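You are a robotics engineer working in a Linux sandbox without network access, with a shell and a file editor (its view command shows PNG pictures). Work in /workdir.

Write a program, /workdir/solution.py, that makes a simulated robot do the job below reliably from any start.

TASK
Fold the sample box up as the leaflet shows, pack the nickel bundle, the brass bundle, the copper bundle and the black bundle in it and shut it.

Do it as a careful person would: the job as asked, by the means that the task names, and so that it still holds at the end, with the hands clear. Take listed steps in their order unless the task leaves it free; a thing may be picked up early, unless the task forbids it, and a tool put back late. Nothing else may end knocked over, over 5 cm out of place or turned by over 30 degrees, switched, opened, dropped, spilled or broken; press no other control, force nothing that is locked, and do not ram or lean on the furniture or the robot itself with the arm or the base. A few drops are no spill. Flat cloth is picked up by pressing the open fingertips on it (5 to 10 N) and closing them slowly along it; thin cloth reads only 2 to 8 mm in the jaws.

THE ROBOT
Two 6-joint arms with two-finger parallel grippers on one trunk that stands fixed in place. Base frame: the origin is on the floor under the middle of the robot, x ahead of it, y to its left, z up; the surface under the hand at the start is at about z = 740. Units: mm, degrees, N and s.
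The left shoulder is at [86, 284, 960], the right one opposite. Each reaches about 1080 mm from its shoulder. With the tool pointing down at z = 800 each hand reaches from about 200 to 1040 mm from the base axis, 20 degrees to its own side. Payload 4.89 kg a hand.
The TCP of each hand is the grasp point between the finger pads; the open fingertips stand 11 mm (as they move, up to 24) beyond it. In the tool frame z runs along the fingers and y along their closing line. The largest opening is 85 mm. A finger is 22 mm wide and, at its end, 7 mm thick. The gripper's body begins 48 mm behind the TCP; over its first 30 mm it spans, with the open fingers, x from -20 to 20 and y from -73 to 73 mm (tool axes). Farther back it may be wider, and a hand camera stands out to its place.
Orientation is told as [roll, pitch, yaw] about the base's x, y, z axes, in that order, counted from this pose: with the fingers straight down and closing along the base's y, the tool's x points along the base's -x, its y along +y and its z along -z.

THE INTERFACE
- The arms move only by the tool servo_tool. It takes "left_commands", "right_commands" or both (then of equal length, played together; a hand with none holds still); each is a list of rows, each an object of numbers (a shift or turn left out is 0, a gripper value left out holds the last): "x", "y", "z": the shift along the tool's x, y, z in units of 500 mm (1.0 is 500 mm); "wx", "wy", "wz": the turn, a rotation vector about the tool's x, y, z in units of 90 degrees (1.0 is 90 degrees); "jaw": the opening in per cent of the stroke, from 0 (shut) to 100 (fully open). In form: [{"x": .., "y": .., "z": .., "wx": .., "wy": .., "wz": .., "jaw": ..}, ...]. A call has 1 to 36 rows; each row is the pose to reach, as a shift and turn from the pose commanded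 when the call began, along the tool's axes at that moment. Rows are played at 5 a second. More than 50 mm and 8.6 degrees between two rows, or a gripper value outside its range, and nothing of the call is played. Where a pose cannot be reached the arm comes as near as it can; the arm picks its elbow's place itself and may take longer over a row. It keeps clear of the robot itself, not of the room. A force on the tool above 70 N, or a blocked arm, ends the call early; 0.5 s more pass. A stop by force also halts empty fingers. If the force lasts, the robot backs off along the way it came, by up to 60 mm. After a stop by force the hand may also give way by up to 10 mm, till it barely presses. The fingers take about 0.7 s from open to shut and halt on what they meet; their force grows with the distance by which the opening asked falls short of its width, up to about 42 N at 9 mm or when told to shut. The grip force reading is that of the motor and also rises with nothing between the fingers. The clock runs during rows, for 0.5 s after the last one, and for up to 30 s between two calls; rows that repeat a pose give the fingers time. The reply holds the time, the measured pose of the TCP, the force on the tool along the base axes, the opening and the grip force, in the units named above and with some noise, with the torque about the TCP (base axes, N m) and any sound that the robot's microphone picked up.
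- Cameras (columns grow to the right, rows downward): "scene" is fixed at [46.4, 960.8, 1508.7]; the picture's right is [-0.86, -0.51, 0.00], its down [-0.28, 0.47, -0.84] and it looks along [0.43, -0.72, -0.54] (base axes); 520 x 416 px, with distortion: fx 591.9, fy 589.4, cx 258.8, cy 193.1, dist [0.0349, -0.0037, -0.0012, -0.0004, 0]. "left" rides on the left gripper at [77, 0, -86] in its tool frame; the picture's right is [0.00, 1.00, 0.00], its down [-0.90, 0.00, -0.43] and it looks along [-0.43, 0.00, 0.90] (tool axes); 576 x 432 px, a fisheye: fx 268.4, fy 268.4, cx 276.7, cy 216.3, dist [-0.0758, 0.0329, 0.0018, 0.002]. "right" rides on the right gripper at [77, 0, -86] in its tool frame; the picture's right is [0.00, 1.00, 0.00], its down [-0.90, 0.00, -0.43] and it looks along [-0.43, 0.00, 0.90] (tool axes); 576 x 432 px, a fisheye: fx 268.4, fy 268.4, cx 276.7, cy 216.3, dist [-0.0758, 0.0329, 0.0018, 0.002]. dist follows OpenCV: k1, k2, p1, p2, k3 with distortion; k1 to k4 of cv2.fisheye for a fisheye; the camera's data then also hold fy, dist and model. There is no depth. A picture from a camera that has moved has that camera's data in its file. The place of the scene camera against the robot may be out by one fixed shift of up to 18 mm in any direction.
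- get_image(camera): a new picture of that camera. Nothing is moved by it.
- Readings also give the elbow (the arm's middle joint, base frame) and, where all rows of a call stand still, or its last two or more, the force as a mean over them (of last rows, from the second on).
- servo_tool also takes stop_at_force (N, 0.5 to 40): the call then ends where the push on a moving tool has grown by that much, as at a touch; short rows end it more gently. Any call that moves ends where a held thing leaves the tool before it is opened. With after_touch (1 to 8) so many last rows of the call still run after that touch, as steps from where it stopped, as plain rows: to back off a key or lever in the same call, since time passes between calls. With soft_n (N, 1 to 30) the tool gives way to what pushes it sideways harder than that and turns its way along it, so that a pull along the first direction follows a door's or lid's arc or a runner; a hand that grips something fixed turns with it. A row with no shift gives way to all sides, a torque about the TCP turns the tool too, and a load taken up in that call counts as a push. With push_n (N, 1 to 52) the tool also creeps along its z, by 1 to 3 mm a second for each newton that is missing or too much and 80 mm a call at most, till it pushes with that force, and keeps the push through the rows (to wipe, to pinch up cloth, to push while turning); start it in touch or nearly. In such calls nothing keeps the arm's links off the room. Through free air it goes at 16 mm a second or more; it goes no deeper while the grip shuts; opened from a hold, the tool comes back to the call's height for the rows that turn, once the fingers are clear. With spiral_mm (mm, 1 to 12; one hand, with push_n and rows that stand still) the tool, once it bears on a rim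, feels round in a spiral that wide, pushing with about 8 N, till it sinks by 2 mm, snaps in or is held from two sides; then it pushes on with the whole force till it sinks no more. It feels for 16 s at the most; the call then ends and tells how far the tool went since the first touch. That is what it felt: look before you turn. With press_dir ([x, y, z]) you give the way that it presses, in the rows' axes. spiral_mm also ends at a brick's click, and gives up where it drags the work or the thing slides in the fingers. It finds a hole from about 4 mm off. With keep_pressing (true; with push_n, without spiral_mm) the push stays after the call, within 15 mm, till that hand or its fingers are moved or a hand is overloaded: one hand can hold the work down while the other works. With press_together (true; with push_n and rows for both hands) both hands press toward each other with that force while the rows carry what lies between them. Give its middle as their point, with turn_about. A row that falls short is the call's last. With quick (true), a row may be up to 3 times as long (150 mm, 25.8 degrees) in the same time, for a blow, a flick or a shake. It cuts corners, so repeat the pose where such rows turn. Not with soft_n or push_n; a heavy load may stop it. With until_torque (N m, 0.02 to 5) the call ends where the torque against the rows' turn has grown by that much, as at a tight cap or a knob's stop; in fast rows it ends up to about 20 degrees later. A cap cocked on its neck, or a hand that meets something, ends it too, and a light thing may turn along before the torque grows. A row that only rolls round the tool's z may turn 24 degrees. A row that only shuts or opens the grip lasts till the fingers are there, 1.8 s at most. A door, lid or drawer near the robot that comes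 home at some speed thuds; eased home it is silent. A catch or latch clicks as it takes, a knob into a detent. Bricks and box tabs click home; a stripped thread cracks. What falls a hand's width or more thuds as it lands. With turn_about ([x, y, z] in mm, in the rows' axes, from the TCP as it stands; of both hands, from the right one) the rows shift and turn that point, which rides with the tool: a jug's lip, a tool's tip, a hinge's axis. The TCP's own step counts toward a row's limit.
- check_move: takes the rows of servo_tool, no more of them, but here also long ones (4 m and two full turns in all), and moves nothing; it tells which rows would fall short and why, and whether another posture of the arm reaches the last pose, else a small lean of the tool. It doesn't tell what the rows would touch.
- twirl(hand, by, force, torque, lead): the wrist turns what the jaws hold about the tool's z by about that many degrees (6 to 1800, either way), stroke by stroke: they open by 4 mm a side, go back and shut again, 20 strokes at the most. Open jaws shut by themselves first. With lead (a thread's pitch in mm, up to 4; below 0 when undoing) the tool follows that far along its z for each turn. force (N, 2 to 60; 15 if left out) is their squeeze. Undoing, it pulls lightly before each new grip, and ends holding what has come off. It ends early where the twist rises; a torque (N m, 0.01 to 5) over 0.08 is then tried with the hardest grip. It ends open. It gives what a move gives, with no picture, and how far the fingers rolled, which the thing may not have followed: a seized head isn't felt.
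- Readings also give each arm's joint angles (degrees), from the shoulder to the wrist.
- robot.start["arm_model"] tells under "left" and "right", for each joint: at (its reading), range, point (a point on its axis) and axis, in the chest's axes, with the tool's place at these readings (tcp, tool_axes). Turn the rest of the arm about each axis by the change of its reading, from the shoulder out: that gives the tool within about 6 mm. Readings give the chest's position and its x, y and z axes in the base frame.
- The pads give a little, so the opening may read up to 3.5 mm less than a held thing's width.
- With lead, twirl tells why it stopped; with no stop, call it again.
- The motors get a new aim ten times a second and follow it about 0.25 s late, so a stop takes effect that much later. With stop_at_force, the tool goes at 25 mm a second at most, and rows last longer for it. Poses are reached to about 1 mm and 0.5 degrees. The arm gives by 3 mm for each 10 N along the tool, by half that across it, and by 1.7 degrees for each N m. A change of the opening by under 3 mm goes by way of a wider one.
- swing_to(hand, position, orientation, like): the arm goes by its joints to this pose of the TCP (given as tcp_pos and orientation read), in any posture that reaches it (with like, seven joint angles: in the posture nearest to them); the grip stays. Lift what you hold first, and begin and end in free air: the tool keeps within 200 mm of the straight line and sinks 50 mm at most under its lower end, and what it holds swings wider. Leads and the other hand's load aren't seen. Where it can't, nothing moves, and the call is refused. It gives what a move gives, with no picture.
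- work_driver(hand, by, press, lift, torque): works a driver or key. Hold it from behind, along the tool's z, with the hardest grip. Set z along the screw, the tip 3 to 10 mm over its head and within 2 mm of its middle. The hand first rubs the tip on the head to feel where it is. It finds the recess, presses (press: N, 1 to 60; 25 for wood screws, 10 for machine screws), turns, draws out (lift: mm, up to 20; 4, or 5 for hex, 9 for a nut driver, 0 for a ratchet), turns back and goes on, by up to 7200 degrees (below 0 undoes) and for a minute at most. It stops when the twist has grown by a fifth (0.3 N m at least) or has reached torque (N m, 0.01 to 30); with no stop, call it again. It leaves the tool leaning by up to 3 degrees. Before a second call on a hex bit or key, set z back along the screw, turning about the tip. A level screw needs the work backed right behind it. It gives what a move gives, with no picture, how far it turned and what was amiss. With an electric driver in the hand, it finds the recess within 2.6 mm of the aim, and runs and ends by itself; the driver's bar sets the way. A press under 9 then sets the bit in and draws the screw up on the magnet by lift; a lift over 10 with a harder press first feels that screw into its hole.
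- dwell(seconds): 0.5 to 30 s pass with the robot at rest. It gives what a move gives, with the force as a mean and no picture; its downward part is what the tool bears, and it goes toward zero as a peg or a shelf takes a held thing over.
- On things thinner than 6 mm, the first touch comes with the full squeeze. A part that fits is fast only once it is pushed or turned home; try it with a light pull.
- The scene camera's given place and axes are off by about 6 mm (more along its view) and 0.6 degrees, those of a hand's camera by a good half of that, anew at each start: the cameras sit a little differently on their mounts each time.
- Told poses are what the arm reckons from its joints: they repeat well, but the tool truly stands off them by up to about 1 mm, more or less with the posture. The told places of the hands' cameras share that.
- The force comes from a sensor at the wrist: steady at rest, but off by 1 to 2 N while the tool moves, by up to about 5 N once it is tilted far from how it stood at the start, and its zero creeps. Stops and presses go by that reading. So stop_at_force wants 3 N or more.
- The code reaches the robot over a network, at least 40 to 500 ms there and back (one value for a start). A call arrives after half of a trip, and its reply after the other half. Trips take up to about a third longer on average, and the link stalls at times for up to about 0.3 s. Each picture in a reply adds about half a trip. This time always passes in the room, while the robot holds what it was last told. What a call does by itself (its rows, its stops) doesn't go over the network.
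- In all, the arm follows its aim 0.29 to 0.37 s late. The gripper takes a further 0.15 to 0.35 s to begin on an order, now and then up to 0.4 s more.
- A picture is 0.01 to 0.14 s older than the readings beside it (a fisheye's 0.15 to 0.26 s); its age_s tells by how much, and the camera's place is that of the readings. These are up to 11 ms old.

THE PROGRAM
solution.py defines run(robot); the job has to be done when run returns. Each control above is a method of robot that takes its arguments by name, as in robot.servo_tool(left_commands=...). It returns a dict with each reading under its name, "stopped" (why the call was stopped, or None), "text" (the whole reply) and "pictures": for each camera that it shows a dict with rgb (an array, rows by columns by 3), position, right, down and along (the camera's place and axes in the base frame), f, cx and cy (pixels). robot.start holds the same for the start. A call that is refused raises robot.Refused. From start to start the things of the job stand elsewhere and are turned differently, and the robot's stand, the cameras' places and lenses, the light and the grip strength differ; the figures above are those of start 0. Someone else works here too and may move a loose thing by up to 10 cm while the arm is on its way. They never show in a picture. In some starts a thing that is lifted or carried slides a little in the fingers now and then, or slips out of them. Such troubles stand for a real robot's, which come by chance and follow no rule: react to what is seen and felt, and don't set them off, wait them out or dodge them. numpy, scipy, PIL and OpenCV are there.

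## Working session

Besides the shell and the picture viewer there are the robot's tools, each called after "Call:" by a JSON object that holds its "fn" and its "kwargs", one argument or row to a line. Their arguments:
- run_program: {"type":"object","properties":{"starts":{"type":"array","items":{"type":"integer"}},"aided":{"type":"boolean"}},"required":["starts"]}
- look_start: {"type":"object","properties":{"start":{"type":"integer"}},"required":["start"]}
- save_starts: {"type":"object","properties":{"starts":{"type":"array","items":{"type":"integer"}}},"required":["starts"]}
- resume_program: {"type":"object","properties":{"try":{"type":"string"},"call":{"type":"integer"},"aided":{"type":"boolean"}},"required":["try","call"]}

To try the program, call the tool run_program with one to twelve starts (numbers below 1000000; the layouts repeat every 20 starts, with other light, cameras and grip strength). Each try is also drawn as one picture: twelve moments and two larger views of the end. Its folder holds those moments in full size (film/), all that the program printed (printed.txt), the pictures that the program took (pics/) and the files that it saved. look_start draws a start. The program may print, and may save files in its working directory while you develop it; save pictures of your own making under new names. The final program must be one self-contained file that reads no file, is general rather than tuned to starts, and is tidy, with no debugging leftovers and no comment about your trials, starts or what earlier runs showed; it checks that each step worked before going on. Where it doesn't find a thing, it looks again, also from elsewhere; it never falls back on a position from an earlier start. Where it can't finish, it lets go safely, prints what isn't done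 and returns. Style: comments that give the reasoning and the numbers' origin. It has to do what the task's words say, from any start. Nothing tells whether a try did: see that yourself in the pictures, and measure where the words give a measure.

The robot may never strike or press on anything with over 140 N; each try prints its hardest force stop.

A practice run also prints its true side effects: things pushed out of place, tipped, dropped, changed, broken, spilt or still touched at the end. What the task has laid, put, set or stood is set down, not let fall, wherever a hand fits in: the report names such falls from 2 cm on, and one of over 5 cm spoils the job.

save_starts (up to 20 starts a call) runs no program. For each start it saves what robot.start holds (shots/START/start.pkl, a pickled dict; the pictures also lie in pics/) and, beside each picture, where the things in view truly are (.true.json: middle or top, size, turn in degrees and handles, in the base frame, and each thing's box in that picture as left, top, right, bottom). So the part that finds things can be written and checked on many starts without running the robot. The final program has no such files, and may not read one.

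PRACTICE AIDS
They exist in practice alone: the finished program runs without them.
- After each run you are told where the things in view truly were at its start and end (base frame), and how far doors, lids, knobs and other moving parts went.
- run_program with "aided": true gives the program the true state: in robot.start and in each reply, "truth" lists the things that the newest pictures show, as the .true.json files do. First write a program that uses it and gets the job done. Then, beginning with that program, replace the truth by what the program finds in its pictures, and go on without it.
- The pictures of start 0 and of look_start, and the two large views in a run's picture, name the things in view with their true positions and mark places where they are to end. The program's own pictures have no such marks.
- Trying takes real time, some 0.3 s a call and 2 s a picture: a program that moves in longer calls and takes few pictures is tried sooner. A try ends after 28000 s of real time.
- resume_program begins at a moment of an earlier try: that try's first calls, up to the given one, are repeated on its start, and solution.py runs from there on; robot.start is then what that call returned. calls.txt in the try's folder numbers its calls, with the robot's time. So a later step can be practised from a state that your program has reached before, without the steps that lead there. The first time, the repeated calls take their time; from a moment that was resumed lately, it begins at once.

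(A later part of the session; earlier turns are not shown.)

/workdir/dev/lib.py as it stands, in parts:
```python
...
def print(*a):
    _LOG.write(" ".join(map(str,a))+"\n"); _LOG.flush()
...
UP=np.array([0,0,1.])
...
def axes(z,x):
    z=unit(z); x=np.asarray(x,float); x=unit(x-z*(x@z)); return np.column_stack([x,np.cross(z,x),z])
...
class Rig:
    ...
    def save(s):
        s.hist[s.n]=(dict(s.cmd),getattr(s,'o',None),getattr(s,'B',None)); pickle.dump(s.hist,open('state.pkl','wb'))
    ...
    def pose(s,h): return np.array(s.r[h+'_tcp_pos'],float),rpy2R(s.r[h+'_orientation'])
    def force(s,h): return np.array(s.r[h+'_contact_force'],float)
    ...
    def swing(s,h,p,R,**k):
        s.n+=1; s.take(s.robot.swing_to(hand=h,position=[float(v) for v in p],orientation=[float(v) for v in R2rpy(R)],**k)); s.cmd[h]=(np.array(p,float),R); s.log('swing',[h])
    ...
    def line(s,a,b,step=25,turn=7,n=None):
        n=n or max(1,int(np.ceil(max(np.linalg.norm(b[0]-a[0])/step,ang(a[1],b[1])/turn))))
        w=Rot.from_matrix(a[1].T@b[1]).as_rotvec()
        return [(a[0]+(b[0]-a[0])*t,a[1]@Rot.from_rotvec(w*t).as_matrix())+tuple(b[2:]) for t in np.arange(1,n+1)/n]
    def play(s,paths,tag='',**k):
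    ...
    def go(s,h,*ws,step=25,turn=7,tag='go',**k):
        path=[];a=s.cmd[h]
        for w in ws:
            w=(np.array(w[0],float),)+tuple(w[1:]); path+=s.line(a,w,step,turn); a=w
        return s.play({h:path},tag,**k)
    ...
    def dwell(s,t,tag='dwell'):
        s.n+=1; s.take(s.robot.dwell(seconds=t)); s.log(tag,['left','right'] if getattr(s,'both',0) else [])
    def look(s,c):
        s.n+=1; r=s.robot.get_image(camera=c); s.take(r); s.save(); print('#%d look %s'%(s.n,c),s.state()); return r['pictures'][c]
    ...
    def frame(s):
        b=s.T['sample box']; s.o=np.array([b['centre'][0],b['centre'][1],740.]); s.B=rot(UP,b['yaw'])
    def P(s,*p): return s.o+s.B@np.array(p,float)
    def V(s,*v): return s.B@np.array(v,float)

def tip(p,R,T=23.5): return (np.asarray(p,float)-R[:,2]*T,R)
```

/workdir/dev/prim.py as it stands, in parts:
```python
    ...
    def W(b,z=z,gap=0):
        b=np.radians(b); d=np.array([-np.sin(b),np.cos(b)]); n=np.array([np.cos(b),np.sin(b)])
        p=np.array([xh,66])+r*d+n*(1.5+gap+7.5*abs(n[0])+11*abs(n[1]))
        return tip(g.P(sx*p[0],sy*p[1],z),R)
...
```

Call:
{"fn": "resume_program", "kwargs": {
  "try": "runs/010_start14",
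  "call": 21,
  "aided": true
}}

```text
start 14: the program ran to its end; ended at 67 s after 10 calls; force stops 0; side effects: sample box is still touched; sample box right side is still touched; picture: runs/011_start14/film.png
truly, at the start (base frame, mm): sample box middle [409.0, 65.0, 741.0], turned -180.0 degrees; nickel bundle middle [597.0, 134.0, 749.0], turned 169.0 degrees; sample box inside top [409.0, 64.0, 743.0], turned -180.0 degrees; brass bundle middle [594.0, -41.0, 749.0], turned 129.0 degrees; copper bundle middle [669.0, -220.0, 749.0], turned 159.0 degrees; black bundle middle [597.0, -122.0, 749.0], turned 66.0 degrees; sample box left front ear middle [507.0, 158.0, 741.0], turned to -0.0 degrees (shut 90.0, open 0.0); box leaflet middle [825.0, -53.0, 873.0], turned -85.0 degrees; green tray middle [710.0, -510.0, 755.0], turned -90.0 degrees; sample box inner wall middle [409.0, 205.0, 741.0], turned to 0.0 degrees (shut 90.0, open 0.0); sample box left lid wing middle [497.0, -114.0, 741.0], turned to 0.0 degrees (shut 90.0, open 0.0); sample box left side middle [507.0, 65.0, 741.0], turned to 0.0 degrees (shut 90.0, open 0.0); sample box wall top middle [409.0, 181.0, 741.0], turned to -0.0 degrees (shut 90.0, open 0.0); sample box front wall middle [409.0, 156.0, 741.0], turned to -0.0 degrees (shut 90.0, open 0.0); sample box lid flap middle [409.0, -192.0, 741.0], turned to 0.0 degrees (shut 90.0, open 0.0); sample box left back ear middle [507.0, -25.0, 741.0], turned to 0.0 degrees (shut 90.0, open 0.0)
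truly, at the end (base frame, mm): sample box middle [410.0, 65.0, 741.0], turned -180.0 degrees; nickel bundle middle [597.0, 134.0, 749.0], turned 169.0 degrees; sample box inside top [410.0, 64.0, 743.0], turned -180.0 degrees; brass bundle middle [594.0, -41.0, 749.0], turned 129.0 degrees; copper bundle middle [669.0, -220.0, 749.0], turned 159.0 degrees; black bundle middle [597.0, -122.0, 749.0], turned 66.0 degrees; sample box right side middle [313.0, 65.0, 747.0], turned to 13.9 degrees (shut 90.0, open 0.0); sample box front wall middle [410.0, 156.0, 741.0], turned to 0.1 degrees (shut 90.0, open 0.0); sample box wall top middle [410.0, 181.0, 742.0], turned to -0.0 degrees (shut 90.0, open 0.0); sample box right back ear middle [313.0, -25.0, 747.0], turned to 0.0 degrees (shut 90.0, open 0.0); sample box left side middle [490.0, 65.0, 763.0], turned to 81.6 degrees (shut 90.0, open 0.0); sample box left front ear middle [490.0, 158.0, 763.0], turned to -0.6 degrees (shut 90.0, open 0.0); sample box inner wall middle [410.0, 205.0, 742.0], turned to -0.0 degrees (shut 90.0, open 0.0); sample box right front ear middle [313.0, 158.0, 747.0], turned to 0.0 degrees (shut 90.0, open 0.0); sample box back wall middle [410.0, -26.0, 741.0], turned to 0.0 degrees (shut 90.0, open 0.0); sample box left back ear middle [490.0, -25.0, 763.0], turned to -0.6 degrees (shut 90.0, open 0.0)
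truly, parts that move: sample box left front ear turns from 90 (shut) to 0 (open) degrees: -0 at the start, -7.7 to -0 on the way, -0.6 at the end; sample box inner wall turns from 90 (shut) to 0 (open) degrees: 0 at the start, 0 to 0 on the way, -0 at the end; sample box left lid wing turns from 90 (shut) to 0 (open) degrees: 0 at the start, 0 to 0 on the way, 0 at the end; sample box left side turns from 90 (shut) to 0 (open) degrees: 0 at the start, 0 to 138.1 on the way, 81.6 at the end; sample box wall top turns from 90 (shut) to 0 (open) degrees: -0 at the start, -0 to -0 on the way, -0 at the end; sample box front wall turns from 90 (shut) to 0 (open) degrees: -0 at the start, -0 to 0.1 on the way, 0.1 at the end; sample box lid flap turns from 90 (shut) to 0 (open) degrees: 0 at the start, 0 to 0 on the way, 0 at the end; sample box left back ear turns from 90 (shut) to 0 (open) degrees: 0 at the start, -7.7 to 0 on the way, -0.6 at the end
```

```bash
cd /workdir; ./L; cat > M <<'E'
#!/usr/bin/env python3
import sys,glob,os
from PIL import Image
d=sorted(glob.glob('/workdir/runs/*/'))[-1]
a=sys.argv[1:]
if a and a[0].startswith('@'): d=glob.glob('/workdir/runs/%s_*/'%a[0][1:])[0]; a=a[1:]
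fs=[f for f in sorted(glob.glob(d+'pics/*.png')) if not os.path.basename(f).startswith('000')]
if a: fs=[fs[int(i)] for i in a]
n=min(3,len(fs)); W=Image.new('RGB',(576*n,432*((len(fs)+n-1)//n)))
for i,p in enumerate(fs): W.paste(Image.open(p),((i%n)*576,(i//n)*432)); print(os.path.basename(p))
W.save('/workdir/pics/t.png')
E
chmod +x M; ./M
```

```text
/workdir/runs/011_start14/
#22 59s/76 dwell | L e(-0.4,0.2,0.3) F(1.3,-0.8,32.2) j0 | R e(2.9,0.2,0.4) F(9.3,1.9,2.3) j0 | LS=82 LFE=-1 LBE=-1 box=409,65,741,y180,t0  
#23 look right 
#24 look scene 
[0. 0. 0.] [-0.1, 0.2, -0.3] [-0.05, 0.14, -0.02]
#25 61s/80 go | L e(-0.6,0.2,0.3) F(2.0,-0.8,32.5) j0 | R e(2.7,0.4,-0.9) F(7.8,1.3,-0.6) j0 | RS=2  
[-0.1, 0.1, -0.3] [-0.03, 0.02, -0.01] [311.0, 66.0, 742.0]
#26 62s/82 go | L e(-0.8,0.1,0.3) F(1.3,-0.7,32.6) j0 | R e(2.2,0.5,-1.1) F(8.0,0.7,-0.8) j0 | RS=4 box=410,65,741,y180,t0  
[-0.1, 0.2, -0.3] [-0.03, 0.1, 0.01] [312.0, 66.0, 743.0]
#27 63s/83 go | L e(-1.1,0.1,0.1) F(1.2,-0.8,32.3) j0 | R e(2.3,0.4,-1.5) F(6.2,0.7,-1.8) j0 | RS=6  
[-0.1, 0.1, -0.3] [0.02, 0.04, 0.0] [312.0, 66.0, 744.0]
#28 64s/85 go | L e(-1.1,0.1,0.1) F(0.9,-1.0,32.0) j0 | R e(2.4,0.5,-1.8) F(6.2,1.0,-1.9) j0 | RS=9  
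[-0.1, 0.1, -0.3] [0.09, 0.09, 0.0] [312.0, 65.0, 745.0]
#29 65s/86 go | L e(-1.3,0.1,0.1) F(0.9,-0.9,32.0) j0 | R e(2.4,0.6,-2.2) F(7.3,0.7,-2.8) j0 | RS=12  
[-0.1, 0.3, -0.3] [0.05, 0.16, -0.01] [312.0, 65.0, 746.0]
#30 66s/88 go | L e(-1.3,0.1,0.1) F(0.4,-1.1,31.9) j0 | R e(2.6,0.6,-2.1) F(7.9,0.2,-2.4) j0 | RS=14 box=410,65,741,y-180,t0  
[-0.1, 0.3, -0.3] [0.02, 0.14, 0.0] [313.0, 65.0, 747.0]
#31 look right 
032_right.png
033_scene.png
041_right.png
```

View /workdir/pics/t.png

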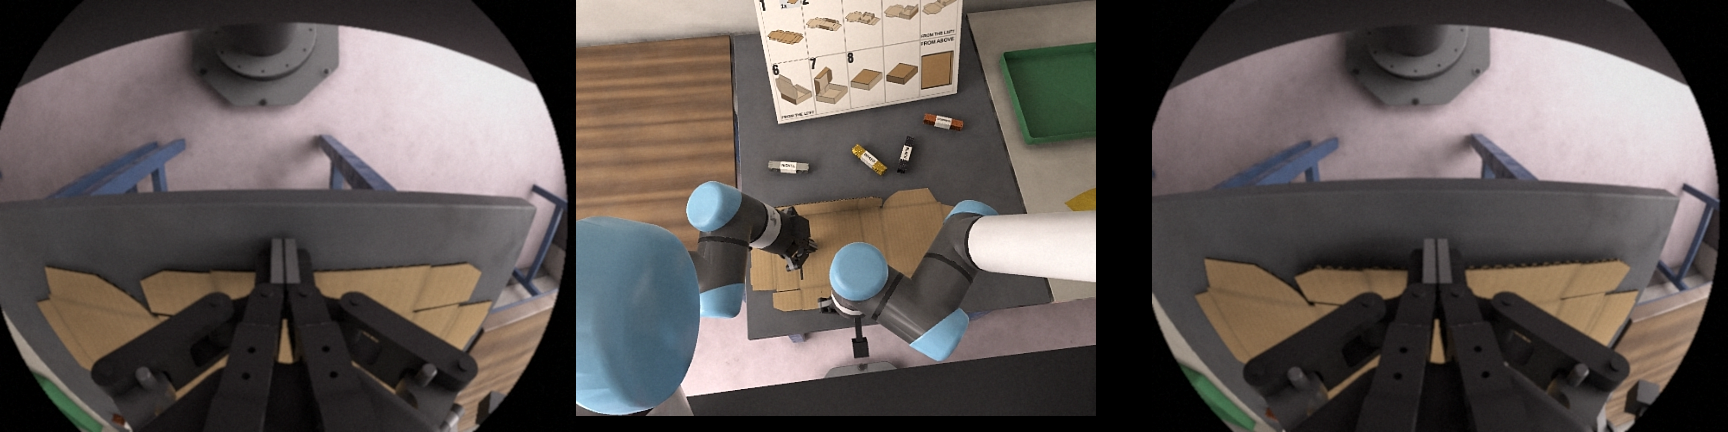

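```bash
cd /workdir/dev; cat > e5.py <<'E'
def run(robot):
    g=Rig(robot); g.both=1
    h='right'; sx=-1; sy=1; r=34; z=22
    g.dwell(0.5); g.look('right')
    R=axes(-UP,g.V(0,sy,0))
    xh=76.5+4
    def W(b,z=z,gap=0):
        b=np.radians(b); d=np.array([-np.sin(b),np.cos(b)]); n=np.array([np.cos(b),np.sin(b)])
        p=np.array([xh,66])+r*d+n*(1.5+gap+7.5*abs(n[0])+11*abs(n[1]))
        return tip(g.P(sx*p[0],sy*p[1],z),R)
    for b0 in range(0,180,20):
        g.play({h:[W(b) for b in np.arange(b0,b0+21,5)]},'ear%d'%(b0+20))
        if b0 in(20,80): g.look('right')
E
./mk -r 010 33 prim.py e5.py
```

```text
(no output)
```

Call:
{"fn": "resume_program", "kwargs": {
  "try": "runs/010_start14",
  "call": 33,
  "aided": true
}}

```text
start 14: the program ran to its end; ended at 125 s after 13 calls; force stops 0; side effects: sample box is still touched; sample box left side is still touched; sample box left back ear is still touched; picture: runs/012_start14/film.png
truly, at the start (base frame, mm): sample box middle [409.0, 65.0, 741.0], turned -180.0 degrees; nickel bundle middle [597.0, 134.0, 749.0], turned 169.0 degrees; sample box inside top [409.0, 64.0, 743.0], turned -180.0 degrees; brass bundle middle [594.0, -41.0, 749.0], turned 129.0 degrees; copper bundle middle [669.0, -220.0, 749.0], turned 159.0 degrees; black bundle middle [597.0, -122.0, 749.0], turned 66.0 degrees; sample box left front ear middle [507.0, 158.0, 741.0], turned to -0.0 degrees (shut 90.0, open 0.0); box leaflet middle [825.0, -53.0, 873.0], turned -85.0 degrees; green tray middle [710.0, -510.0, 755.0], turned -90.0 degrees; sample box inner wall middle [409.0, 205.0, 741.0], turned to 0.0 degrees (shut 90.0, open 0.0); sample box left lid wing middle [497.0, -114.0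, 741.0], turned to 0.0 degrees (shut 90.0, open 0.0); sample box left side middle [507.0, 65.0, 741.0], turned to 0.0 degrees (shut 90.0, open 0.0); sample box wall top middle [409.0, 181.0, 741.0], turned to -0.0 degrees (shut 90.0, open 0.0); sample box front wall middle [409.0, 156.0, 741.0], turned to -0.0 degrees (shut 90.0, open 0.0); sample box lid flap middle [409.0, -192.0, 741.0], turned to 0.0 degrees (shut 90.0, open 0.0); sample box left back ear middle [507.0, -25.0, 741.0], turned to 0.0 degrees (shut 90.0, open 0.0)
truly, at the end (base frame, mm): sample box middle [398.0, 99.0, 742.0], turned 180.0 degrees; nickel bundle middle [597.0, 134.0, 749.0], turned 169.0 degrees; sample box inside top [398.0, 98.0, 744.0], turned 180.0 degrees; brass bundle middle [594.0, -41.0, 749.0], turned 129.0 degrees; copper bundle middle [669.0, -220.0, 749.0], turned 159.0 degrees; black bundle middle [597.0, -122.0, 749.0], turned 66.0 degrees; sample box left back ear middle [458.0, 13.0, 763.0], turned to 31.6 degrees (shut 90.0, open 0.0); sample box left side middle [471.0, 99.0, 764.0], turned to 97.8 degrees (shut 90.0, open 0.0); sample box front wall middle [398.0, 190.0, 742.0], turned to 1.6 degrees (shut 90.0, open 0.0); sample box back wall middle [397.0, 9.0, 742.0], turned to -2.5 degrees (shut 90.0, open 0.0); sample box left front ear middle [473.0, 192.0, 763.0], turned to -1.4 degrees (shut 90.0, open 0.0); sample box wall top middle [398.0, 215.0, 742.0], turned to 1.3 degrees (shut 90.0, open 0.0); sample box right side middle [299.0, 100.0, 742.0], turned to 0.0 degrees (shut 90.0, open 0.0); sample box left lid wing middle [484.0, -80.0, 742.0], turned to 0.7 degrees (shut 90.0, open 0.0); sample box inner wall middle [399.0, 240.0, 743.0], turned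 to -0.0 degrees (shut 90.0, open 0.0); sample box right front ear middle [300.0, 193.0, 742.0], turned to 1.4 degrees (shut 90.0, open 0.0)
truly, parts that move: sample box left front ear turns from 90 (shut) to 0 (open) degrees: -0 at the start, -5.6 to -0 on the way, -1.4 at the end; sample box inner wall turns from 90 (shut) to 0 (open) degrees: 0 at the start, 0 to 0 on the way, -0 at the end; sample box left lid wing turns from 90 (shut) to 0 (open) degrees: 0 at the start, 0 to 0.7 on the way, 0.7 at the end; sample box left side turns from 90 (shut) to 0 (open) degrees: 0 at the start, 0 to 117.3 on the way, 97.8 at the end; sample box wall top turns from 90 (shut) to 0 (open) degrees: -0 at the start, -0 to 1.3 on the way, 1.3 at the end; sample box front wall turns from 90 (shut) to 0 (open) degrees: -0 at the start, -0 to 4 on the way, 1.6 at the end; sample box lid flap turns from 90 (shut) to 0 (open) degrees: 0 at the start, 0 to 0 on the way, 0 at the end; sample box left back ear turns from 90 (shut) to 0 (open) degrees: 0 at the start, -0.6 to 34.3 on the way, 31.6 at the end
```

```bash
cd /workdir; ./L; ./M
```

```text
/workdir/runs/012_start14/
#34 107s/61 dwell | L e(-1.3,0.2,0.3) F(0.7,-0.1,32.5) j0 | R e(0.6,0.5,0.8) F(0.3,-0.1,0.3) j0 | LS=82 LFE=-1 LBE=-1 box=410,65,741,y-180,t0  
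#35 look right 
#36 109s/66 ear20 | L e(-1.3,0.2,0.3) F(0.9,-0.6,32.4) j0 | R e(0.0,0.3,0.5) F(-1.1,0.3,-0.2) j0 | LS=94 LBE=15  
#37 111s/69 ear40 | L e(-1.2,0.1,0.4) F(1.2,-0.3,33.2) j0 | R e(-2.3,0.4,1.2) F(-5.9,1.9,1.7) j0 | LS=99 LBE=25 FW=1 BW=-2 box=410,65,742,y180,t0  
#38 look right 
#39 113s/73 ear60 | L e(-0.6,-1.3,0.8) F(3.9,-5.0,32.9) j0 | R e(-3.0,3.9,1.2) F(-9.2,12.5,1.5) j0 | LS=111 LBE=26 FW=2 BW=-9 LID=7 box=408,67,744,y179,t2  
#40 115s/76 ear80 | L e(0.9,-3.6,1.6) F(6.3,-13.4,29.0) j0 | R e(-5.0,6.4,4.0) F(-12.5,23.8,10.1) j0 | LS=117 LFE=-4 RFE=3 LBE=29 FW=4 WT=1 BW=-14 box=406,70,745,y177,t3  
#41 117s/79 ear100 | L e(1.3,-5.1,1.8) F(7.8,-19.4,32.3) j0 | R e(-6.2,10.6,7.2) F(-15.2,37.2,17.0) j0 | LS=115 LFE=-5 RFE=4 LBE=34 BW=-16 box=403,73,746,y176,t4  
#42 look right 
#43 119s/83 ear120 | L e(0.3,-5.6,2.1) F(6.0,-21.2,32.8) j0 | R e(-5.7,12.2,7.0) F(-11.6,42.3,19.1) j0 | LFE=-6 LW=1 box=400,82,746,y175,t4  
#44 121s/86 ear140 | L e(-0.0,-5.5,2.6) F(6.4,-19.8,31.7) j0 | R e(-5.5,11.7,6.2) F(-12.7,38.9,16.3) j0 | LS=113 BW=-15 LID=11 box=398,90,746,y176,t4  
#45 123s/88 ear160 | L e(0.1,-4.8,2.1) F(4.1,-18.1,29.7) j0 | R e(-3.9,8.4,3.8) F(-10.8,29.1,9.8) j0 | LS=108 LFE=-4 RFE=2 LBE=33 FW=3 BW=-10 box=396,97,744,y177,t2  
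#46 125s/91 ear180 | L e(-1.6,-5.0,0.5) F(2.2,-17.2,31.2) j0 | R e(-1.0,6.1,0.3) F(-3.2,21.0,3.2) j0 | LS=98 LFE=-1 RFE=1 LBE=32 FW=2 BW=-2 box=398,99,742,y180,t1  
052_right.png
056_right.png
061_right.png
```

View /workdir/pics/t.png

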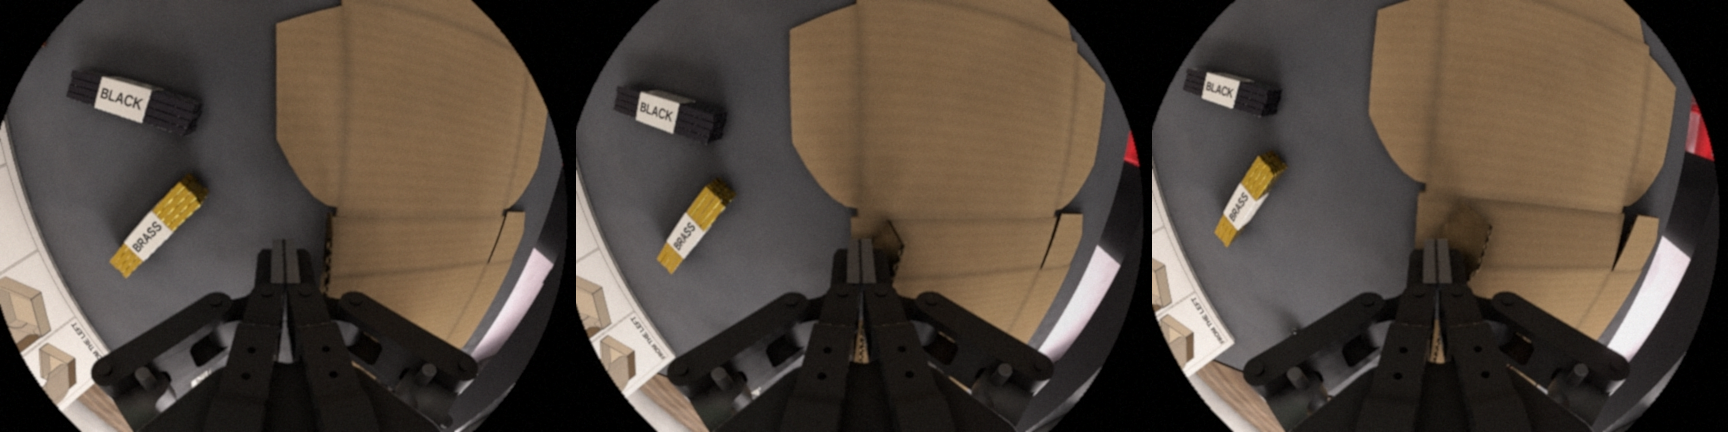

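```bash
cd /workdir/dev; cat > prim.py <<'E'
K=2.8
def reach(w): return 10.4+np.sqrt(57.5**2-(w/2-5.5)**2)-44
def pin(g,h,x,y,lean,n=36):
    R=axes(g.V(0,lean,-1),g.V(0,-np.sign(lean),0))
    g.quiet=1
    g.swing(h,*tip(g.P(x,y,110),R))
    g.go(h,tip(g.P(x,y,15),R),tip(g.P(x,y,7),R))
    g.quiet=0
    press(g,h,n)
def press(g,h,n=32):
    p,R=g.cmd[h]
    g.play({h:[g.cmd[h]]*6},'press',push_n=n,keep_pressing=True,press_dir=[float(v) for v in R.T@-UP])
    g.cmd[h]=(g.pose(h)[0],R); g.save()
def unpin(g,h,dy):
    p,R=g.cmd[h]; g.go(h,(p+UP*20,R),step=10,tag='unpin'); g.cmd[h]=(g.pose(h)[0],R); g.go(h,(p+UP*110,R),(p+UP*130+g.V(0,dy,0),R),step=40,tag='unpin')
def edge_lift(g,h,edge,out,L,push,upto,R=None):
    if R is None: R=axes(-UP,out)
    half=abs(R[:,0]@out)*11+abs(R[:,1]@out)*7
    W=lambda d,z:tip(edge+out*(d+half)+UP*z,R)
    g.quiet=1
    g.swing(h,*W(7,110))
    g.go(h,W(7,6)); f0=g.force(h)
    g.go(h,W(7,-1.5),step=2,stop_at_force=3)
    z=g.cmd[h][0][2]-W(0,0)[0][2]
    g.go(h,W(-push/K*0.7,z),step=3)
    for i in range(5):
        f=(g.force(h)-f0)@out
        if f>push-1: break
        g.go(h,(g.cmd[h][0]-out*(push+0.5-f)/K,R),step=2)
    dm=(g.pose(h)[0]-W(0,0)[0])@out; dc=(g.cmd[h][0]-W(0,0)[0])@out
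    print('edge z %.1f f %.1f at %.1f cmd %.1f'%(z,f,dm,dc),i)
    g.quiet=0
    r=L+dc-dm
    g.play({h:[W(dm-L+r*np.cos(t),z+r*np.sin(t)) for t in np.radians(np.arange(5,upto+1,5))]},'lift')
    return dm
def side(g,h,s,y=30,end=55,hold=5):
    R=axes(-UP,g.V(s,0,0))
    dm=edge_lift(g,h,g.P(s*120,0,0),g.V(s,0,0),43.5,14,55)
    W=lambda x,z,y=y:tip(g.P(s*(x+11+dm),y,z),R)
    g.play({h:g.line(g.cmd[h],W(128,35,0),10)+g.line(W(128,35,0),W(123,4),10)+[W(x,max(3,np.sqrt(max(43.5**2-(x-76.5)**2,0))-15)) for x in np.linspace(122,end,20)]},'push')
    g.dwell(hold)
    g.go(h,W(100,35),W(100,110),step=15,tag='rel')
def ear(g,h,sx,sy,upto=160,r=38,hold=3):
    xh=76.5+3
    def W(b,z=None,gap=0):
        b=np.radians(b); d=np.array([-np.sin(b),np.cos(b)]); n=np.array([np.cos(b),np.sin(b)])
        c=max(0,np.cos(b))
        R=axes(g.V(-sx*0.36*c,0,-1),g.V(0,sy,0))
        p=np.array([xh,66])+r*d+n*(1.5+gap)+[7*np.clip(4*n[0],-1,1),11]
        return tip(g.P(sx*p[0],sy*p[1],z or 20-10*c),R)
    g.quiet=1
    g.swing(h,*W(0,110,18))
    g.go(h,W(0,None,18),W(0,None,4))
    g.quiet=0
    g.play({h:[W(b) for b in np.arange(0,41,8)]},'ear')
    g.play({h:[W(b) for b in np.arange(48,upto+1,8)]},'ear')
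    g.dwell(hold)
    g.play({h:[W(b,gap=3) for b in np.arange(upto,69,-15)]+g.line(W(70,gap=3),W(70,100,3))},'rel')
E
cat > e4.py <<'E'
def run(robot):
    g=Rig(robot); g.frame()
    g.play({'left':[g.cmd['left']+(0,)],'right':[g.cmd['right']+(0,)]})
    pin(g,'left',0,-25,0.65)
    side(g,'right',-1)
    side(g,'right',1)
    g.frame()
    ear(g,'right',1,1,160)
    ear(g,'right',-1,1,160)
    g.look('left')
    unpin(g,'left',-150)
    g.frame()
    pin(g,'right',0,25,-0.6)
    ear(g,'left',1,-1,160)
    ear(g,'left',-1,-1,160)
    g.look('scene'); g.look('left'); g.look('right')
    g.frame()
    edge_lift(g,'left',g.P(0,-160,0),g.V(0,-1,0),91,6,55)
    p,R=g.cmd['left']; g.go('left',(p+g.V(0,-60,0),R))
E
./mk prim.py e4.py
```

```text
(no output)
```

Call:
{"fn": "run_program", "kwargs": {
  "starts": [14],
  "aided": true
}}

```text
start 14: the program ran to its end; ended at 158 s after 62 calls; force stops 0; side effects: sample box is still touched; picture: runs/013_start14/film.png
truly, at the start (base frame, mm): sample box middle [409.0, 65.0, 741.0], turned -180.0 degrees; nickel bundle middle [597.0, 134.0, 749.0], turned 169.0 degrees; sample box inside top [409.0, 64.0, 743.0], turned -180.0 degrees; brass bundle middle [594.0, -41.0, 749.0], turned 129.0 degrees; copper bundle middle [669.0, -220.0, 749.0], turned 159.0 degrees; black bundle middle [597.0, -122.0, 749.0], turned 66.0 degrees; sample box left front ear middle [507.0, 158.0, 741.0], turned to -0.0 degrees (shut 90.0, open 0.0); box leaflet middle [825.0, -53.0, 873.0], turned -85.0 degrees; green tray middle [710.0, -510.0, 755.0], turned -90.0 degrees; sample box inner wall middle [409.0, 205.0, 741.0], turned to 0.0 degrees (shut 90.0, open 0.0); sample box left lid wing middle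 [497.0, -114.0, 741.0], turned to 0.0 degrees (shut 90.0, open 0.0); sample box left side middle [507.0, 65.0, 741.0], turned to 0.0 degrees (shut 90.0, open 0.0); sample box wall top middle [409.0, 181.0, 741.0], turned to -0.0 degrees (shut 90.0, open 0.0); sample box front wall middle [409.0, 156.0, 741.0], turned to -0.0 degrees (shut 90.0, open 0.0); sample box lid flap middle [409.0, -192.0, 741.0], turned to 0.0 degrees (shut 90.0, open 0.0); sample box left back ear middle [507.0, -25.0, 741.0], turned to 0.0 degrees (shut 90.0, open 0.0)
truly, at the end (base frame, mm): sample box middle [412.0, 66.0, 741.0], turned -179.0 degrees; nickel bundle middle [597.0, 134.0, 749.0], turned 169.0 degrees; sample box inside top [412.0, 64.0, 743.0], turned -179.0 degrees; brass bundle middle [594.0, -41.0, 749.0], turned 129.0 degrees; copper bundle middle [669.0, -220.0, 749.0], turned 159.0 degrees; black bundle middle [597.0, -122.0, 749.0], turned 66.0 degrees; sample box back wall middle [413.0, -25.0, 741.0], turned to 0.2 degrees (shut 90.0, open 0.0); sample box right back ear middle [351.0, -1.0, 770.0], turned to 87.6 degrees (shut 90.0, open 0.0); sample box left back ear middle [475.0, 1.0, 770.0], turned to 89.1 degrees (shut 90.0, open 0.0); sample box right side middle [328.0, 65.0, 762.0], turned to 68.0 degrees (shut 90.0, open 0.0); sample box left side middle [497.0, 67.0, 761.0], turned to 67.8 degrees (shut 90.0, open 0.0); sample box inner wall middle [410.0, 206.0, 743.0], turned to 0.0 degrees (shut 90.0, open 0.0); sample box right front ear middle [352.0, 131.0, 772.0], turned to 89.1 degrees (shut 90.0, open 0.0); sample box left front ear middle [471.0, 133.0, 772.0], turned to 88.2 degrees (shut 90.0, open 0.0); sample box wall top middle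 [411.0, 182.0, 742.0], turned to -0.2 degrees (shut 90.0, open 0.0); sample box front wall middle [411.0, 157.0, 742.0], turned to 0.9 degrees (shut 90.0, open 0.0)
truly, parts that move: sample box left front ear turns from 90 (shut) to 0 (open) degrees: -0 at the start, -2 to 154.1 on the way, 88.2 at the end; sample box inner wall turns from 90 (shut) to 0 (open) degrees: 0 at the start, 0 to 0 on the way, 0 at the end; sample box left lid wing turns from 90 (shut) to 0 (open) degrees: 0 at the start, 0 to 0 on the way, -0 at the end; sample box left side turns from 90 (shut) to 0 (open) degrees: 0 at the start, 0 to 135.3 on the way, 67.8 at the end; sample box wall top turns from 90 (shut) to 0 (open) degrees: -0 at the start, -0.2 to -0 on the way, -0.2 at the end; sample box front wall turns from 90 (shut) to 0 (open) degrees: -0 at the start, -0 to 0.9 on the way, 0.9 at the end; sample box lid flap turns from 90 (shut) to 0 (open) degrees: 0 at the start, 0 to 0 on the way, 0 at the end; sample box left back ear turns from 90 (shut) to 0 (open) degrees: 0 at the start, -1.9 to 155.3 on the way, 89.1 at the end
```

```bash
cd /workdir; ./L; ./M
```

```text
/workdir/runs/013_start14/
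#1 2s/2  | L e(-0.3,0.2,0.3) F(0.0,0.4,-0.3) j0 | R e(0.0,0.4,0.3) F(0.3,-0.0,0.3) j0 | box=409,65,741,y-180,t0  
#4 8s/9 press | L e(0.1,0.1,1.4) F(4.5,-0.6,35.6) j0 |   
edge z 0.1 f 13.6 at -1.2 cmd -6.0 1
#10 22s/29 lift | R e(-4.0,0.6,3.5) F(-9.7,1.8,5.9) j0 | LS=54 box=409,65,741,y180,t0  
#11 28s/37 push | R e(-1.7,0.7,1.5) F(-5.7,1.2,2.3) j0 | LS=135  
#12 34s/44 dwell | LFE=-2 LBE=-2  
#13 37s/49 rel | R e(-0.3,0.7,0.0) F(-0.1,0.2,-0.3) j0 | LS=79 LFE=-1 LBE=-1  
edge z 0.1 f 14.0 at -1.9 cmd -6.2 1
#19 52s/73 lift | R e(3.9,0.3,2.0) F(12.8,3.5,9.0) j0 | RS=52 box=411,65,741,y-180,t0  
#20 58s/81 push | R e(1.3,-0.6,0.2) F(5.7,-0.9,1.5) j0 | RS=134 box=412,65,741,y-180,t0  
#21 64s/89 dwell | RS=135 RFE=-1 RBE=-1 box=412,65,741,y-179,t0  
#22 66s/93 rel | R e(-0.8,-0.4,0.0) F(0.3,0.2,0.0) j0 | RS=78  
#25 73s/102 ear | R e(0.3,0.0,0.4) F(1.0,0.4,-0.7) j0 | RS=81 RBE=40  
#26 77s/107 ear | R e(0.4,0.3,0.2) F(-0.7,0.8,-0.1) j0 | RS=67 RBE=153  
#27 81s/112 dwell |   
#28 84s/116 rel | R e(0.6,0.6,0.4) F(0.0,0.2,-0.4) j0 | RBE=88  
#31 90s/125 ear | R e(-0.1,0.1,0.2) F(-0.6,0.5,0.0) j0 | LS=82 LBE=38  
#32 94s/131 ear | R e(0.5,-0.1,0.1) F(0.9,0.3,0.2) j0 | LS=69 LBE=155  
#33 97s/136 dwell |   
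#34 100s/140 rel | R e(0.6,0.2,0.7) F(-0.1,0.2,0.0) j0 | LBE=89  
#35 look left 
#36 102s/144 unpin | L e(0.1,0.3,-12.1) F(-0.3,-1.5,0.6) j0 | box=411,66,741,y-179,t0  
#37 104s/146 unpin | L e(0.5,-0.0,0.6) F(-0.4,-0.5,1.1) j0 |   
#40 110s/153 press | R e(0.5,0.0,0.8) F(5.9,3.9,35.2) j0 |   
#43 117s/165 ear | L e(0.3,-0.1,0.0) F(0.7,1.1,-0.9) j0 | RS=80 RFE=38  
#44 121s/171 ear | L e(-0.4,0.1,0.2) F(-0.2,-0.8,0.1) j0 | RS=68 RFE=155  
#45 125s/175 dwell |   
#46 128s/179 rel | L e(0.1,-0.1,-0.0) F(0.2,0.9,-0.7) j0 | RFE=89  
#49 134s/187 ear | L e(-0.2,0.2,0.2) F(-0.7,-1.5,0.2) j0 | LS=80 LFE=40 box=412,66,741,y-179,t0  
#50 137s/193 ear | L e(-0.6,0.6,0.2) F(0.8,0.5,-0.1) j0 | LS=68 LFE=154  
#51 141s/197 dwell |   
#52 144s/202 rel | L e(0.5,-0.0,0.3) F(0.1,0.1,0.3) j0 | LFE=88  
#53 look scene 
#54 look left 
#55 look right 
edge z 0.4 f 7.6 at -0.4 cmd -2.1 1
#61 156s/223 lift | L e(-0.3,-0.3,0.1) F(-0.0,-0.3,-0.5) j0 | FW=1  
#62 157s/225 go | L e(-0.1,0.3,-0.2) F(0.4,0.6,0.2) j0 |   
049_left.png
073_scene.png
074_left.png
075_right.png
```

View /workdir/pics/t.png

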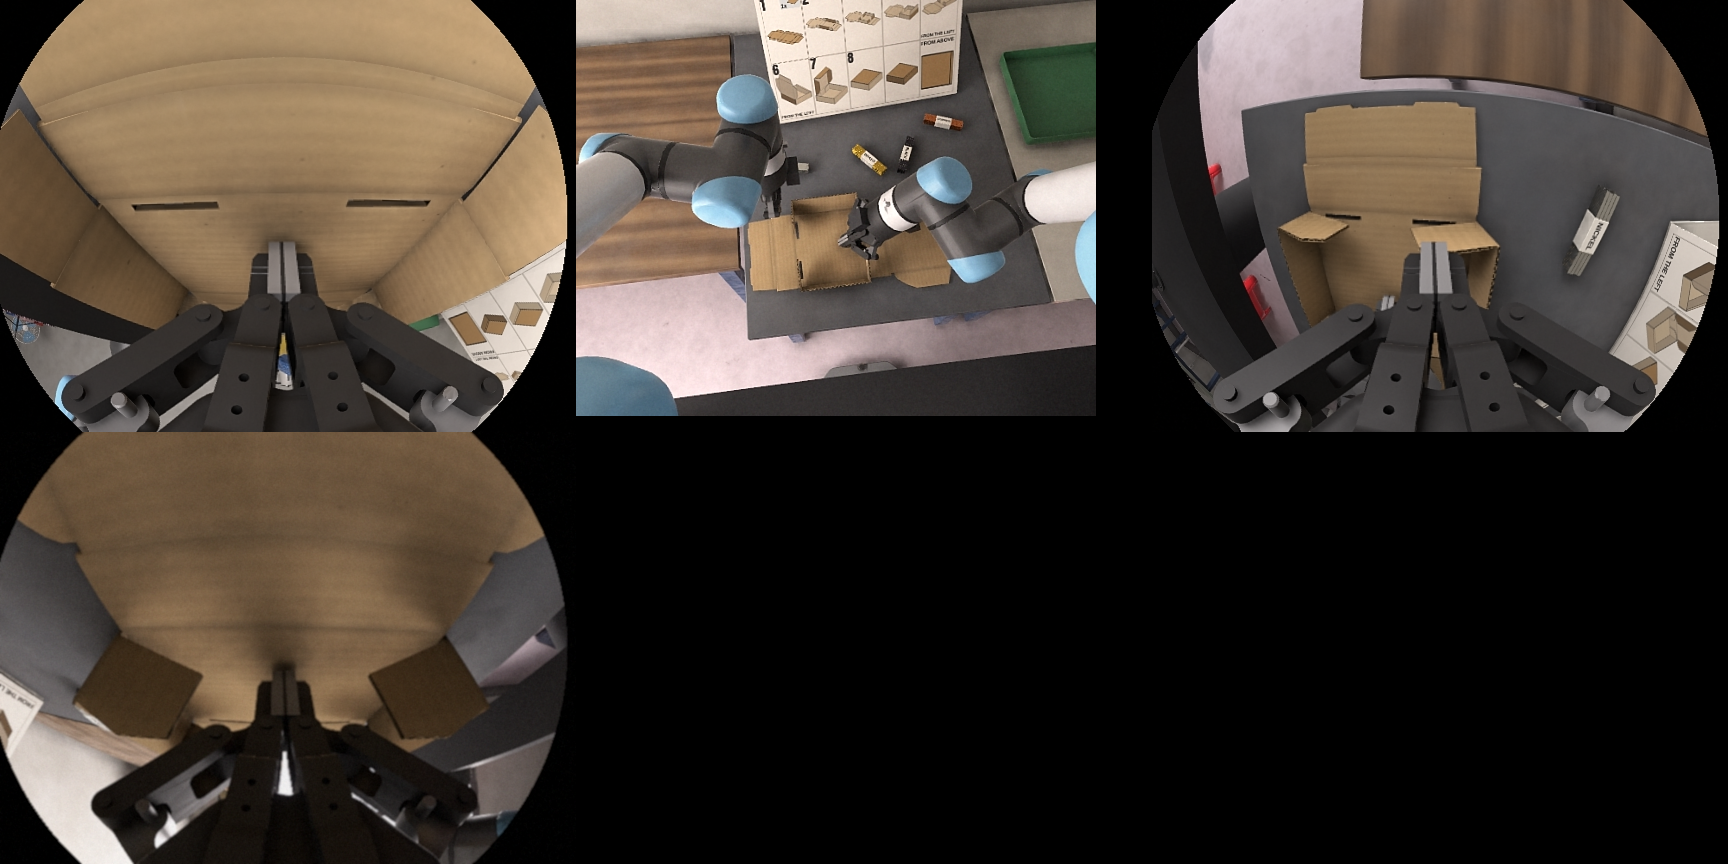

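```bash
cd /workdir/dev; cat > e5.py <<'E'
def run(robot):
    g=Rig(robot)
    h='left'
    g.both=1; g.dwell(0.5); g.both=0
    p,R=g.cmd[h]
    p=p+g.V(0,1.5,0); g.go(h,(p,R))
    for a in (1,2,3,5,8,12,20,30,40,50):
        t=np.radians(a); r=88
        g.go(h,(p-g.V(0,r*np.cos(t)-r,-r*np.sin(t)),R),step=4,tag='a%d'%a)
        if a==3: g.look('left')
    p,R=g.cmd['left']; g.go('left',(p+g.V(0,-60,0),R))
E
./mk -r 013 60 prim.py e5.py
```

```text
(no output)
```

Call:
{"fn": "resume_program", "kwargs": {
  "try": "runs/013_start14",
  "call": 60,
  "aided": true
}}

```text
start 14: the program ran to its end; ended at 171 s after 14 calls; force stops 0; side effects: sample box is still touched; picture: runs/014_start14/film.png
truly, at the start (base frame, mm): sample box middle [409.0, 65.0, 741.0], turned -180.0 degrees; nickel bundle middle [597.0, 134.0, 749.0], turned 169.0 degrees; sample box inside top [409.0, 64.0, 743.0], turned -180.0 degrees; brass bundle middle [594.0, -41.0, 749.0], turned 129.0 degrees; copper bundle middle [669.0, -220.0, 749.0], turned 159.0 degrees; black bundle middle [597.0, -122.0, 749.0], turned 66.0 degrees; sample box left front ear middle [507.0, 158.0, 741.0], turned to -0.0 degrees (shut 90.0, open 0.0); box leaflet middle [825.0, -53.0, 873.0], turned -85.0 degrees; green tray middle [710.0, -510.0, 755.0], turned -90.0 degrees; sample box inner wall middle [409.0, 205.0, 741.0], turned to 0.0 degrees (shut 90.0, open 0.0); sample box left lid wing middle [497.0, -114.0, 741.0], turned to 0.0 degrees (shut 90.0, open 0.0); sample box left side middle [507.0, 65.0, 741.0], turned to 0.0 degrees (shut 90.0, open 0.0); sample box wall top middle [409.0, 181.0, 741.0], turned to -0.0 degrees (shut 90.0, open 0.0); sample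 box front wall middle [409.0, 156.0, 741.0], turned to -0.0 degrees (shut 90.0, open 0.0); sample box lid flap middle [409.0, -192.0, 741.0], turned to 0.0 degrees (shut 90.0, open 0.0); sample box left back ear middle [507.0, -25.0, 741.0], turned to 0.0 degrees (shut 90.0, open 0.0)
truly, at the end (base frame, mm): sample box middle [412.0, 66.0, 741.0], turned -179.0 degrees; nickel bundle middle [597.0, 134.0, 749.0], turned 169.0 degrees; sample box inside top [412.0, 64.0, 743.0], turned -179.0 degrees; brass bundle middle [594.0, -41.0, 749.0], turned 129.0 degrees; copper bundle middle [669.0, -220.0, 749.0], turned 159.0 degrees; black bundle middle [597.0, -122.0, 749.0], turned 66.0 degrees; sample box back wall middle [414.0, -25.0, 741.0], turned to 0.2 degrees (shut 90.0, open 0.0); sample box right back ear middle [351.0, -2.0, 770.0], turned to 87.6 degrees (shut 90.0, open 0.0); sample box left back ear middle [475.0, 1.0, 770.0], turned to 89.1 degrees (shut 90.0, open 0.0); sample box right side middle [328.0, 65.0, 762.0], turned to 68.0 degrees (shut 90.0, open 0.0); sample box left side middle [497.0, 67.0, 761.0], turned to 67.8 degrees (shut 90.0, open 0.0); sample box inner wall middle [410.0, 206.0, 744.0], turned to -1.4 degrees (shut 90.0, open 0.0); sample box wall top middle [411.0, 181.0, 744.0], turned to -0.8 degrees (shut 90.0, open 0.0); sample box right front ear middle [352.0, 131.0, 772.0], turned to 89.1 degrees (shut 90.0, open 0.0); sample box left front ear middle [471.0, 133.0, 772.0], turned to 88.2 degrees (shut 90.0, open 0.0); sample box front wall middle [411.0, 157.0, 743.0], turned to 2.9 degrees (shut 90.0, open 0.0)
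truly, parts that move: sample box left front ear turns from 90 (shut) to 0 (open) degrees: -0 at the start, -2 to 154.1 on the way, 88.2 at the end; sample box inner wall turns from 90 (shut) to 0 (open) degrees: 0 at the start, -1.4 to 12.2 on the way, -1.4 at the end; sample box left lid wing turns from 90 (shut) to 0 (open) degrees: 0 at the start, 0 to 0 on the way, -0 at the end; sample box left side turns from 90 (shut) to 0 (open) degrees: 0 at the start, 0 to 135.3 on the way, 67.8 at the end; sample box wall top turns from 90 (shut) to 0 (open) degrees: -0 at the start, -0.8 to 13.7 on the way, -0.8 at the end; sample box front wall turns from 90 (shut) to 0 (open) degrees: -0 at the start, -0 to 16.9 on the way, 2.9 at the end; sample box lid flap turns from 90 (shut) to 0 (open) degrees: 0 at the start, 0 to 0 on the way, 0 at the end; sample box left back ear turns from 90 (shut) to 0 (open) degrees: 0 at the start, -1.9 to 155.3 on the way, 89.1 at the end
```

```bash
cd /workdir; ./L
```

```text
/workdir/runs/014_start14/
#61 154s/223 dwell | L e(-0.1,-1.8,0.3) F(0.9,-7.0,0.8) j0 | R e(-1.1,0.0,0.3) F(3.2,4.1,37.0) j0 | LS=68 RS=68 LFE=88 RFE=89 LBE=89 RBE=88 box=412,66,741,y-179,t0  
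#62 155s/225 go | L e(-0.1,-3.2,0.3) F(0.5,-10.1,0.7) j0 |   
#63 156s/227 a1 | L e(-0.3,-3.3,-0.7) F(0.5,-10.3,-0.3) j0 |   
#64 157s/229 a2 | L e(-0.3,-3.5,-0.4) F(0.9,-10.0,-0.2) j0 | FW=2  
#65 158s/231 a3 | L e(-0.3,-3.0,-0.9) F(1.2,-9.4,-0.3) j0 |   
#66 look left 
#67 160s/235 a5 | L e(-0.5,-3.3,-0.6) F(0.6,-9.1,-0.4) j0 | FW=3 WT=2 IW=1  
#68 161s/238 a8 | L e(-0.4,-3.0,-0.0) F(0.4,-8.8,0.0) j0 | FW=4 WT=3 IW=3  
#69 162s/240 a12 | L e(-0.4,-3.0,-0.4) F(0.2,-8.3,0.5) j0 | FW=6 WT=6 IW=5  
#70 164s/242 a20 | L e(-0.3,-2.0,0.3) F(1.6,-7.1,1.3) j0 | FW=10 WT=11 IW=10  
#71 166s/246 a30 | L e(-0.4,-2.0,0.2) F(0.9,-5.4,1.5) j0 | FW=17 WT=14 IW=12  
#72 167s/249 a40 | L e(-0.3,-0.0,-0.1) F(0.0,0.3,-0.3) j0 | FW=3 WT=-1 IW=-1  
#73 169s/251 a50 | L e(-0.5,0.1,0.1) F(0.3,0.1,-0.2) j0 |   
#74 170s/254 go | L e(-0.1,0.0,-0.0) F(0.0,0.9,0.5) j0 |   
```

```bash
cd /workdir/dev; cat > e5.py <<'E'
def run(robot):
    g=Rig(robot); g.frame()
    h='left'
    dm=edge_lift(g,h,g.P(0,-160,0),g.V(0,-1,0),46,13,65)
    p,R=g.cmd[h]; g.go(h,(p+g.V(0,-40,0),R),step=10,tag='rel')
    print(g.new.get('sample box inner wall'))
    W=lambda y,z:tip(g.P(0,y-11,z),R)
    g.go(h,W(-165,35),W(-163,4),step=10)
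    for a in range(15,96,10):
        t=np.radians(a); r=88-a*0.1
        g.go(h,W(-69-r*np.cos(t),max(4,r*np.sin(t)-16)),step=5,tag='a%d'%a)
    for y,z in ((-55,64),(-48,61),(-42,56),(-36,50),(-32,46)):
        g.go(h,W(y,z),step=5,tag='%d,%d'%(y,z))
    g.dwell(4); g.look('left'); g.look('scene')
    g.go(h,W(-40,70),W(-110,100),step=8,tag='rel')
E
./mk -r 013 55 prim.py e5.py
```

```text
(no output)
```

Call:
{"fn": "resume_program", "kwargs": {
  "try": "runs/013_start14",
  "call": 55,
  "aided": true
}}

```text
start 14: the program ran to its end; ended at 189 s after 26 calls; force stops 0; side effects: sample box is still touched; picture: runs/015_start14/film.png
truly, at the start (base frame, mm): sample box middle [409.0, 65.0, 741.0], turned -180.0 degrees; nickel bundle middle [597.0, 134.0, 749.0], turned 169.0 degrees; sample box inside top [409.0, 64.0, 743.0], turned -180.0 degrees; brass bundle middle [594.0, -41.0, 749.0], turned 129.0 degrees; copper bundle middle [669.0, -220.0, 749.0], turned 159.0 degrees; black bundle middle [597.0, -122.0, 749.0], turned 66.0 degrees; sample box left front ear middle [507.0, 158.0, 741.0], turned to -0.0 degrees (shut 90.0, open 0.0); box leaflet middle [825.0, -53.0, 873.0], turned -85.0 degrees; green tray middle [710.0, -510.0, 755.0], turned -90.0 degrees; sample box inner wall middle [409.0, 205.0, 741.0], turned to 0.0 degrees (shut 90.0, open 0.0); sample box left lid wing middle [497.0, -114.0, 741.0], turned to 0.0 degrees (shut 90.0, open 0.0); sample box left side middle [507.0, 65.0, 741.0], turned to 0.0 degrees (shut 90.0, open 0.0); sample box wall top middle [409.0, 181.0, 741.0], turned to -0.0 degrees (shut 90.0, open 0.0); sample box front wall middle [409.0, 156.0, 741.0], turned to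 -0.0 degrees (shut 90.0, open 0.0); sample box lid flap middle [409.0, -192.0, 741.0], turned to 0.0 degrees (shut 90.0, open 0.0); sample box left back ear middle [507.0, -25.0, 741.0], turned to 0.0 degrees (shut 90.0, open 0.0)
truly, at the end (base frame, mm): sample box middle [413.0, 66.0, 741.0], turned -179.0 degrees; nickel bundle middle [597.0, 134.0, 749.0], turned 169.0 degrees; sample box inside top [413.0, 64.0, 743.0], turned -179.0 degrees; brass bundle middle [594.0, -41.0, 749.0], turned 129.0 degrees; copper bundle middle [669.0, -220.0, 749.0], turned 159.0 degrees; black bundle middle [597.0, -122.0, 749.0], turned 66.0 degrees; sample box back wall middle [414.0, -25.0, 741.0], turned to 0.3 degrees (shut 90.0, open 0.0); sample box right back ear middle [356.0, -2.0, 768.0], turned to 87.6 degrees (shut 90.0, open 0.0); sample box left back ear middle [472.0, 1.0, 768.0], turned to 89.1 degrees (shut 90.0, open 0.0); sample box inner wall middle [412.0, 159.0, 804.0], turned to 32.2 degrees (shut 90.0, open 0.0); sample box wall top middle [411.0, 161.0, 780.0], turned to 11.1 degrees (shut 90.0, open 0.0); sample box right side middle [331.0, 65.0, 762.0], turned to 76.4 degrees (shut 90.0, open 0.0); sample box left side middle [495.0, 67.0, 762.0], turned to 76.0 degrees (shut 90.0, open 0.0); sample box front wall middle [412.0, 147.0, 759.0], turned to 54.9 degrees (shut 90.0, open 0.0); sample box right front ear middle [357.0, 131.0, 769.0], turned to 89.2 degrees (shut 90.0, open 0.0); sample box left front ear middle [467.0, 133.0, 769.0], turned to 88.2 degrees (shut 90.0, open 0.0)
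truly, parts that move: sample box left front ear turns from 90 (shut) to 0 (open) degrees: -0 at the start, -2 to 154.1 on the way, 88.2 at the end; sample box inner wall turns from 90 (shut) to 0 (open) degrees: 0 at the start, 0 to 63 on the way, 32.2 at the end; sample box left lid wing turns from 90 (shut) to 0 (open) degrees: 0 at the start, 0 to 0 on the way, -0 at the end; sample box left side turns from 90 (shut) to 0 (open) degrees: 0 at the start, 0 to 135.3 on the way, 76 at the end; sample box wall top turns from 90 (shut) to 0 (open) degrees: -0 at the start, -0 to 25.4 on the way, 11.1 at the end; sample box front wall turns from 90 (shut) to 0 (open) degrees: -0 at the start, -0.2 to 97.3 on the way, 54.9 at the end; sample box lid flap turns from 90 (shut) to 0 (open) degrees: 0 at the start, 0 to 0 on the way, 0 at the end; sample box left back ear turns from 90 (shut) to 0 (open) degrees: 0 at the start, -1.9 to 155.3 on the way, 89.1 at the end
```

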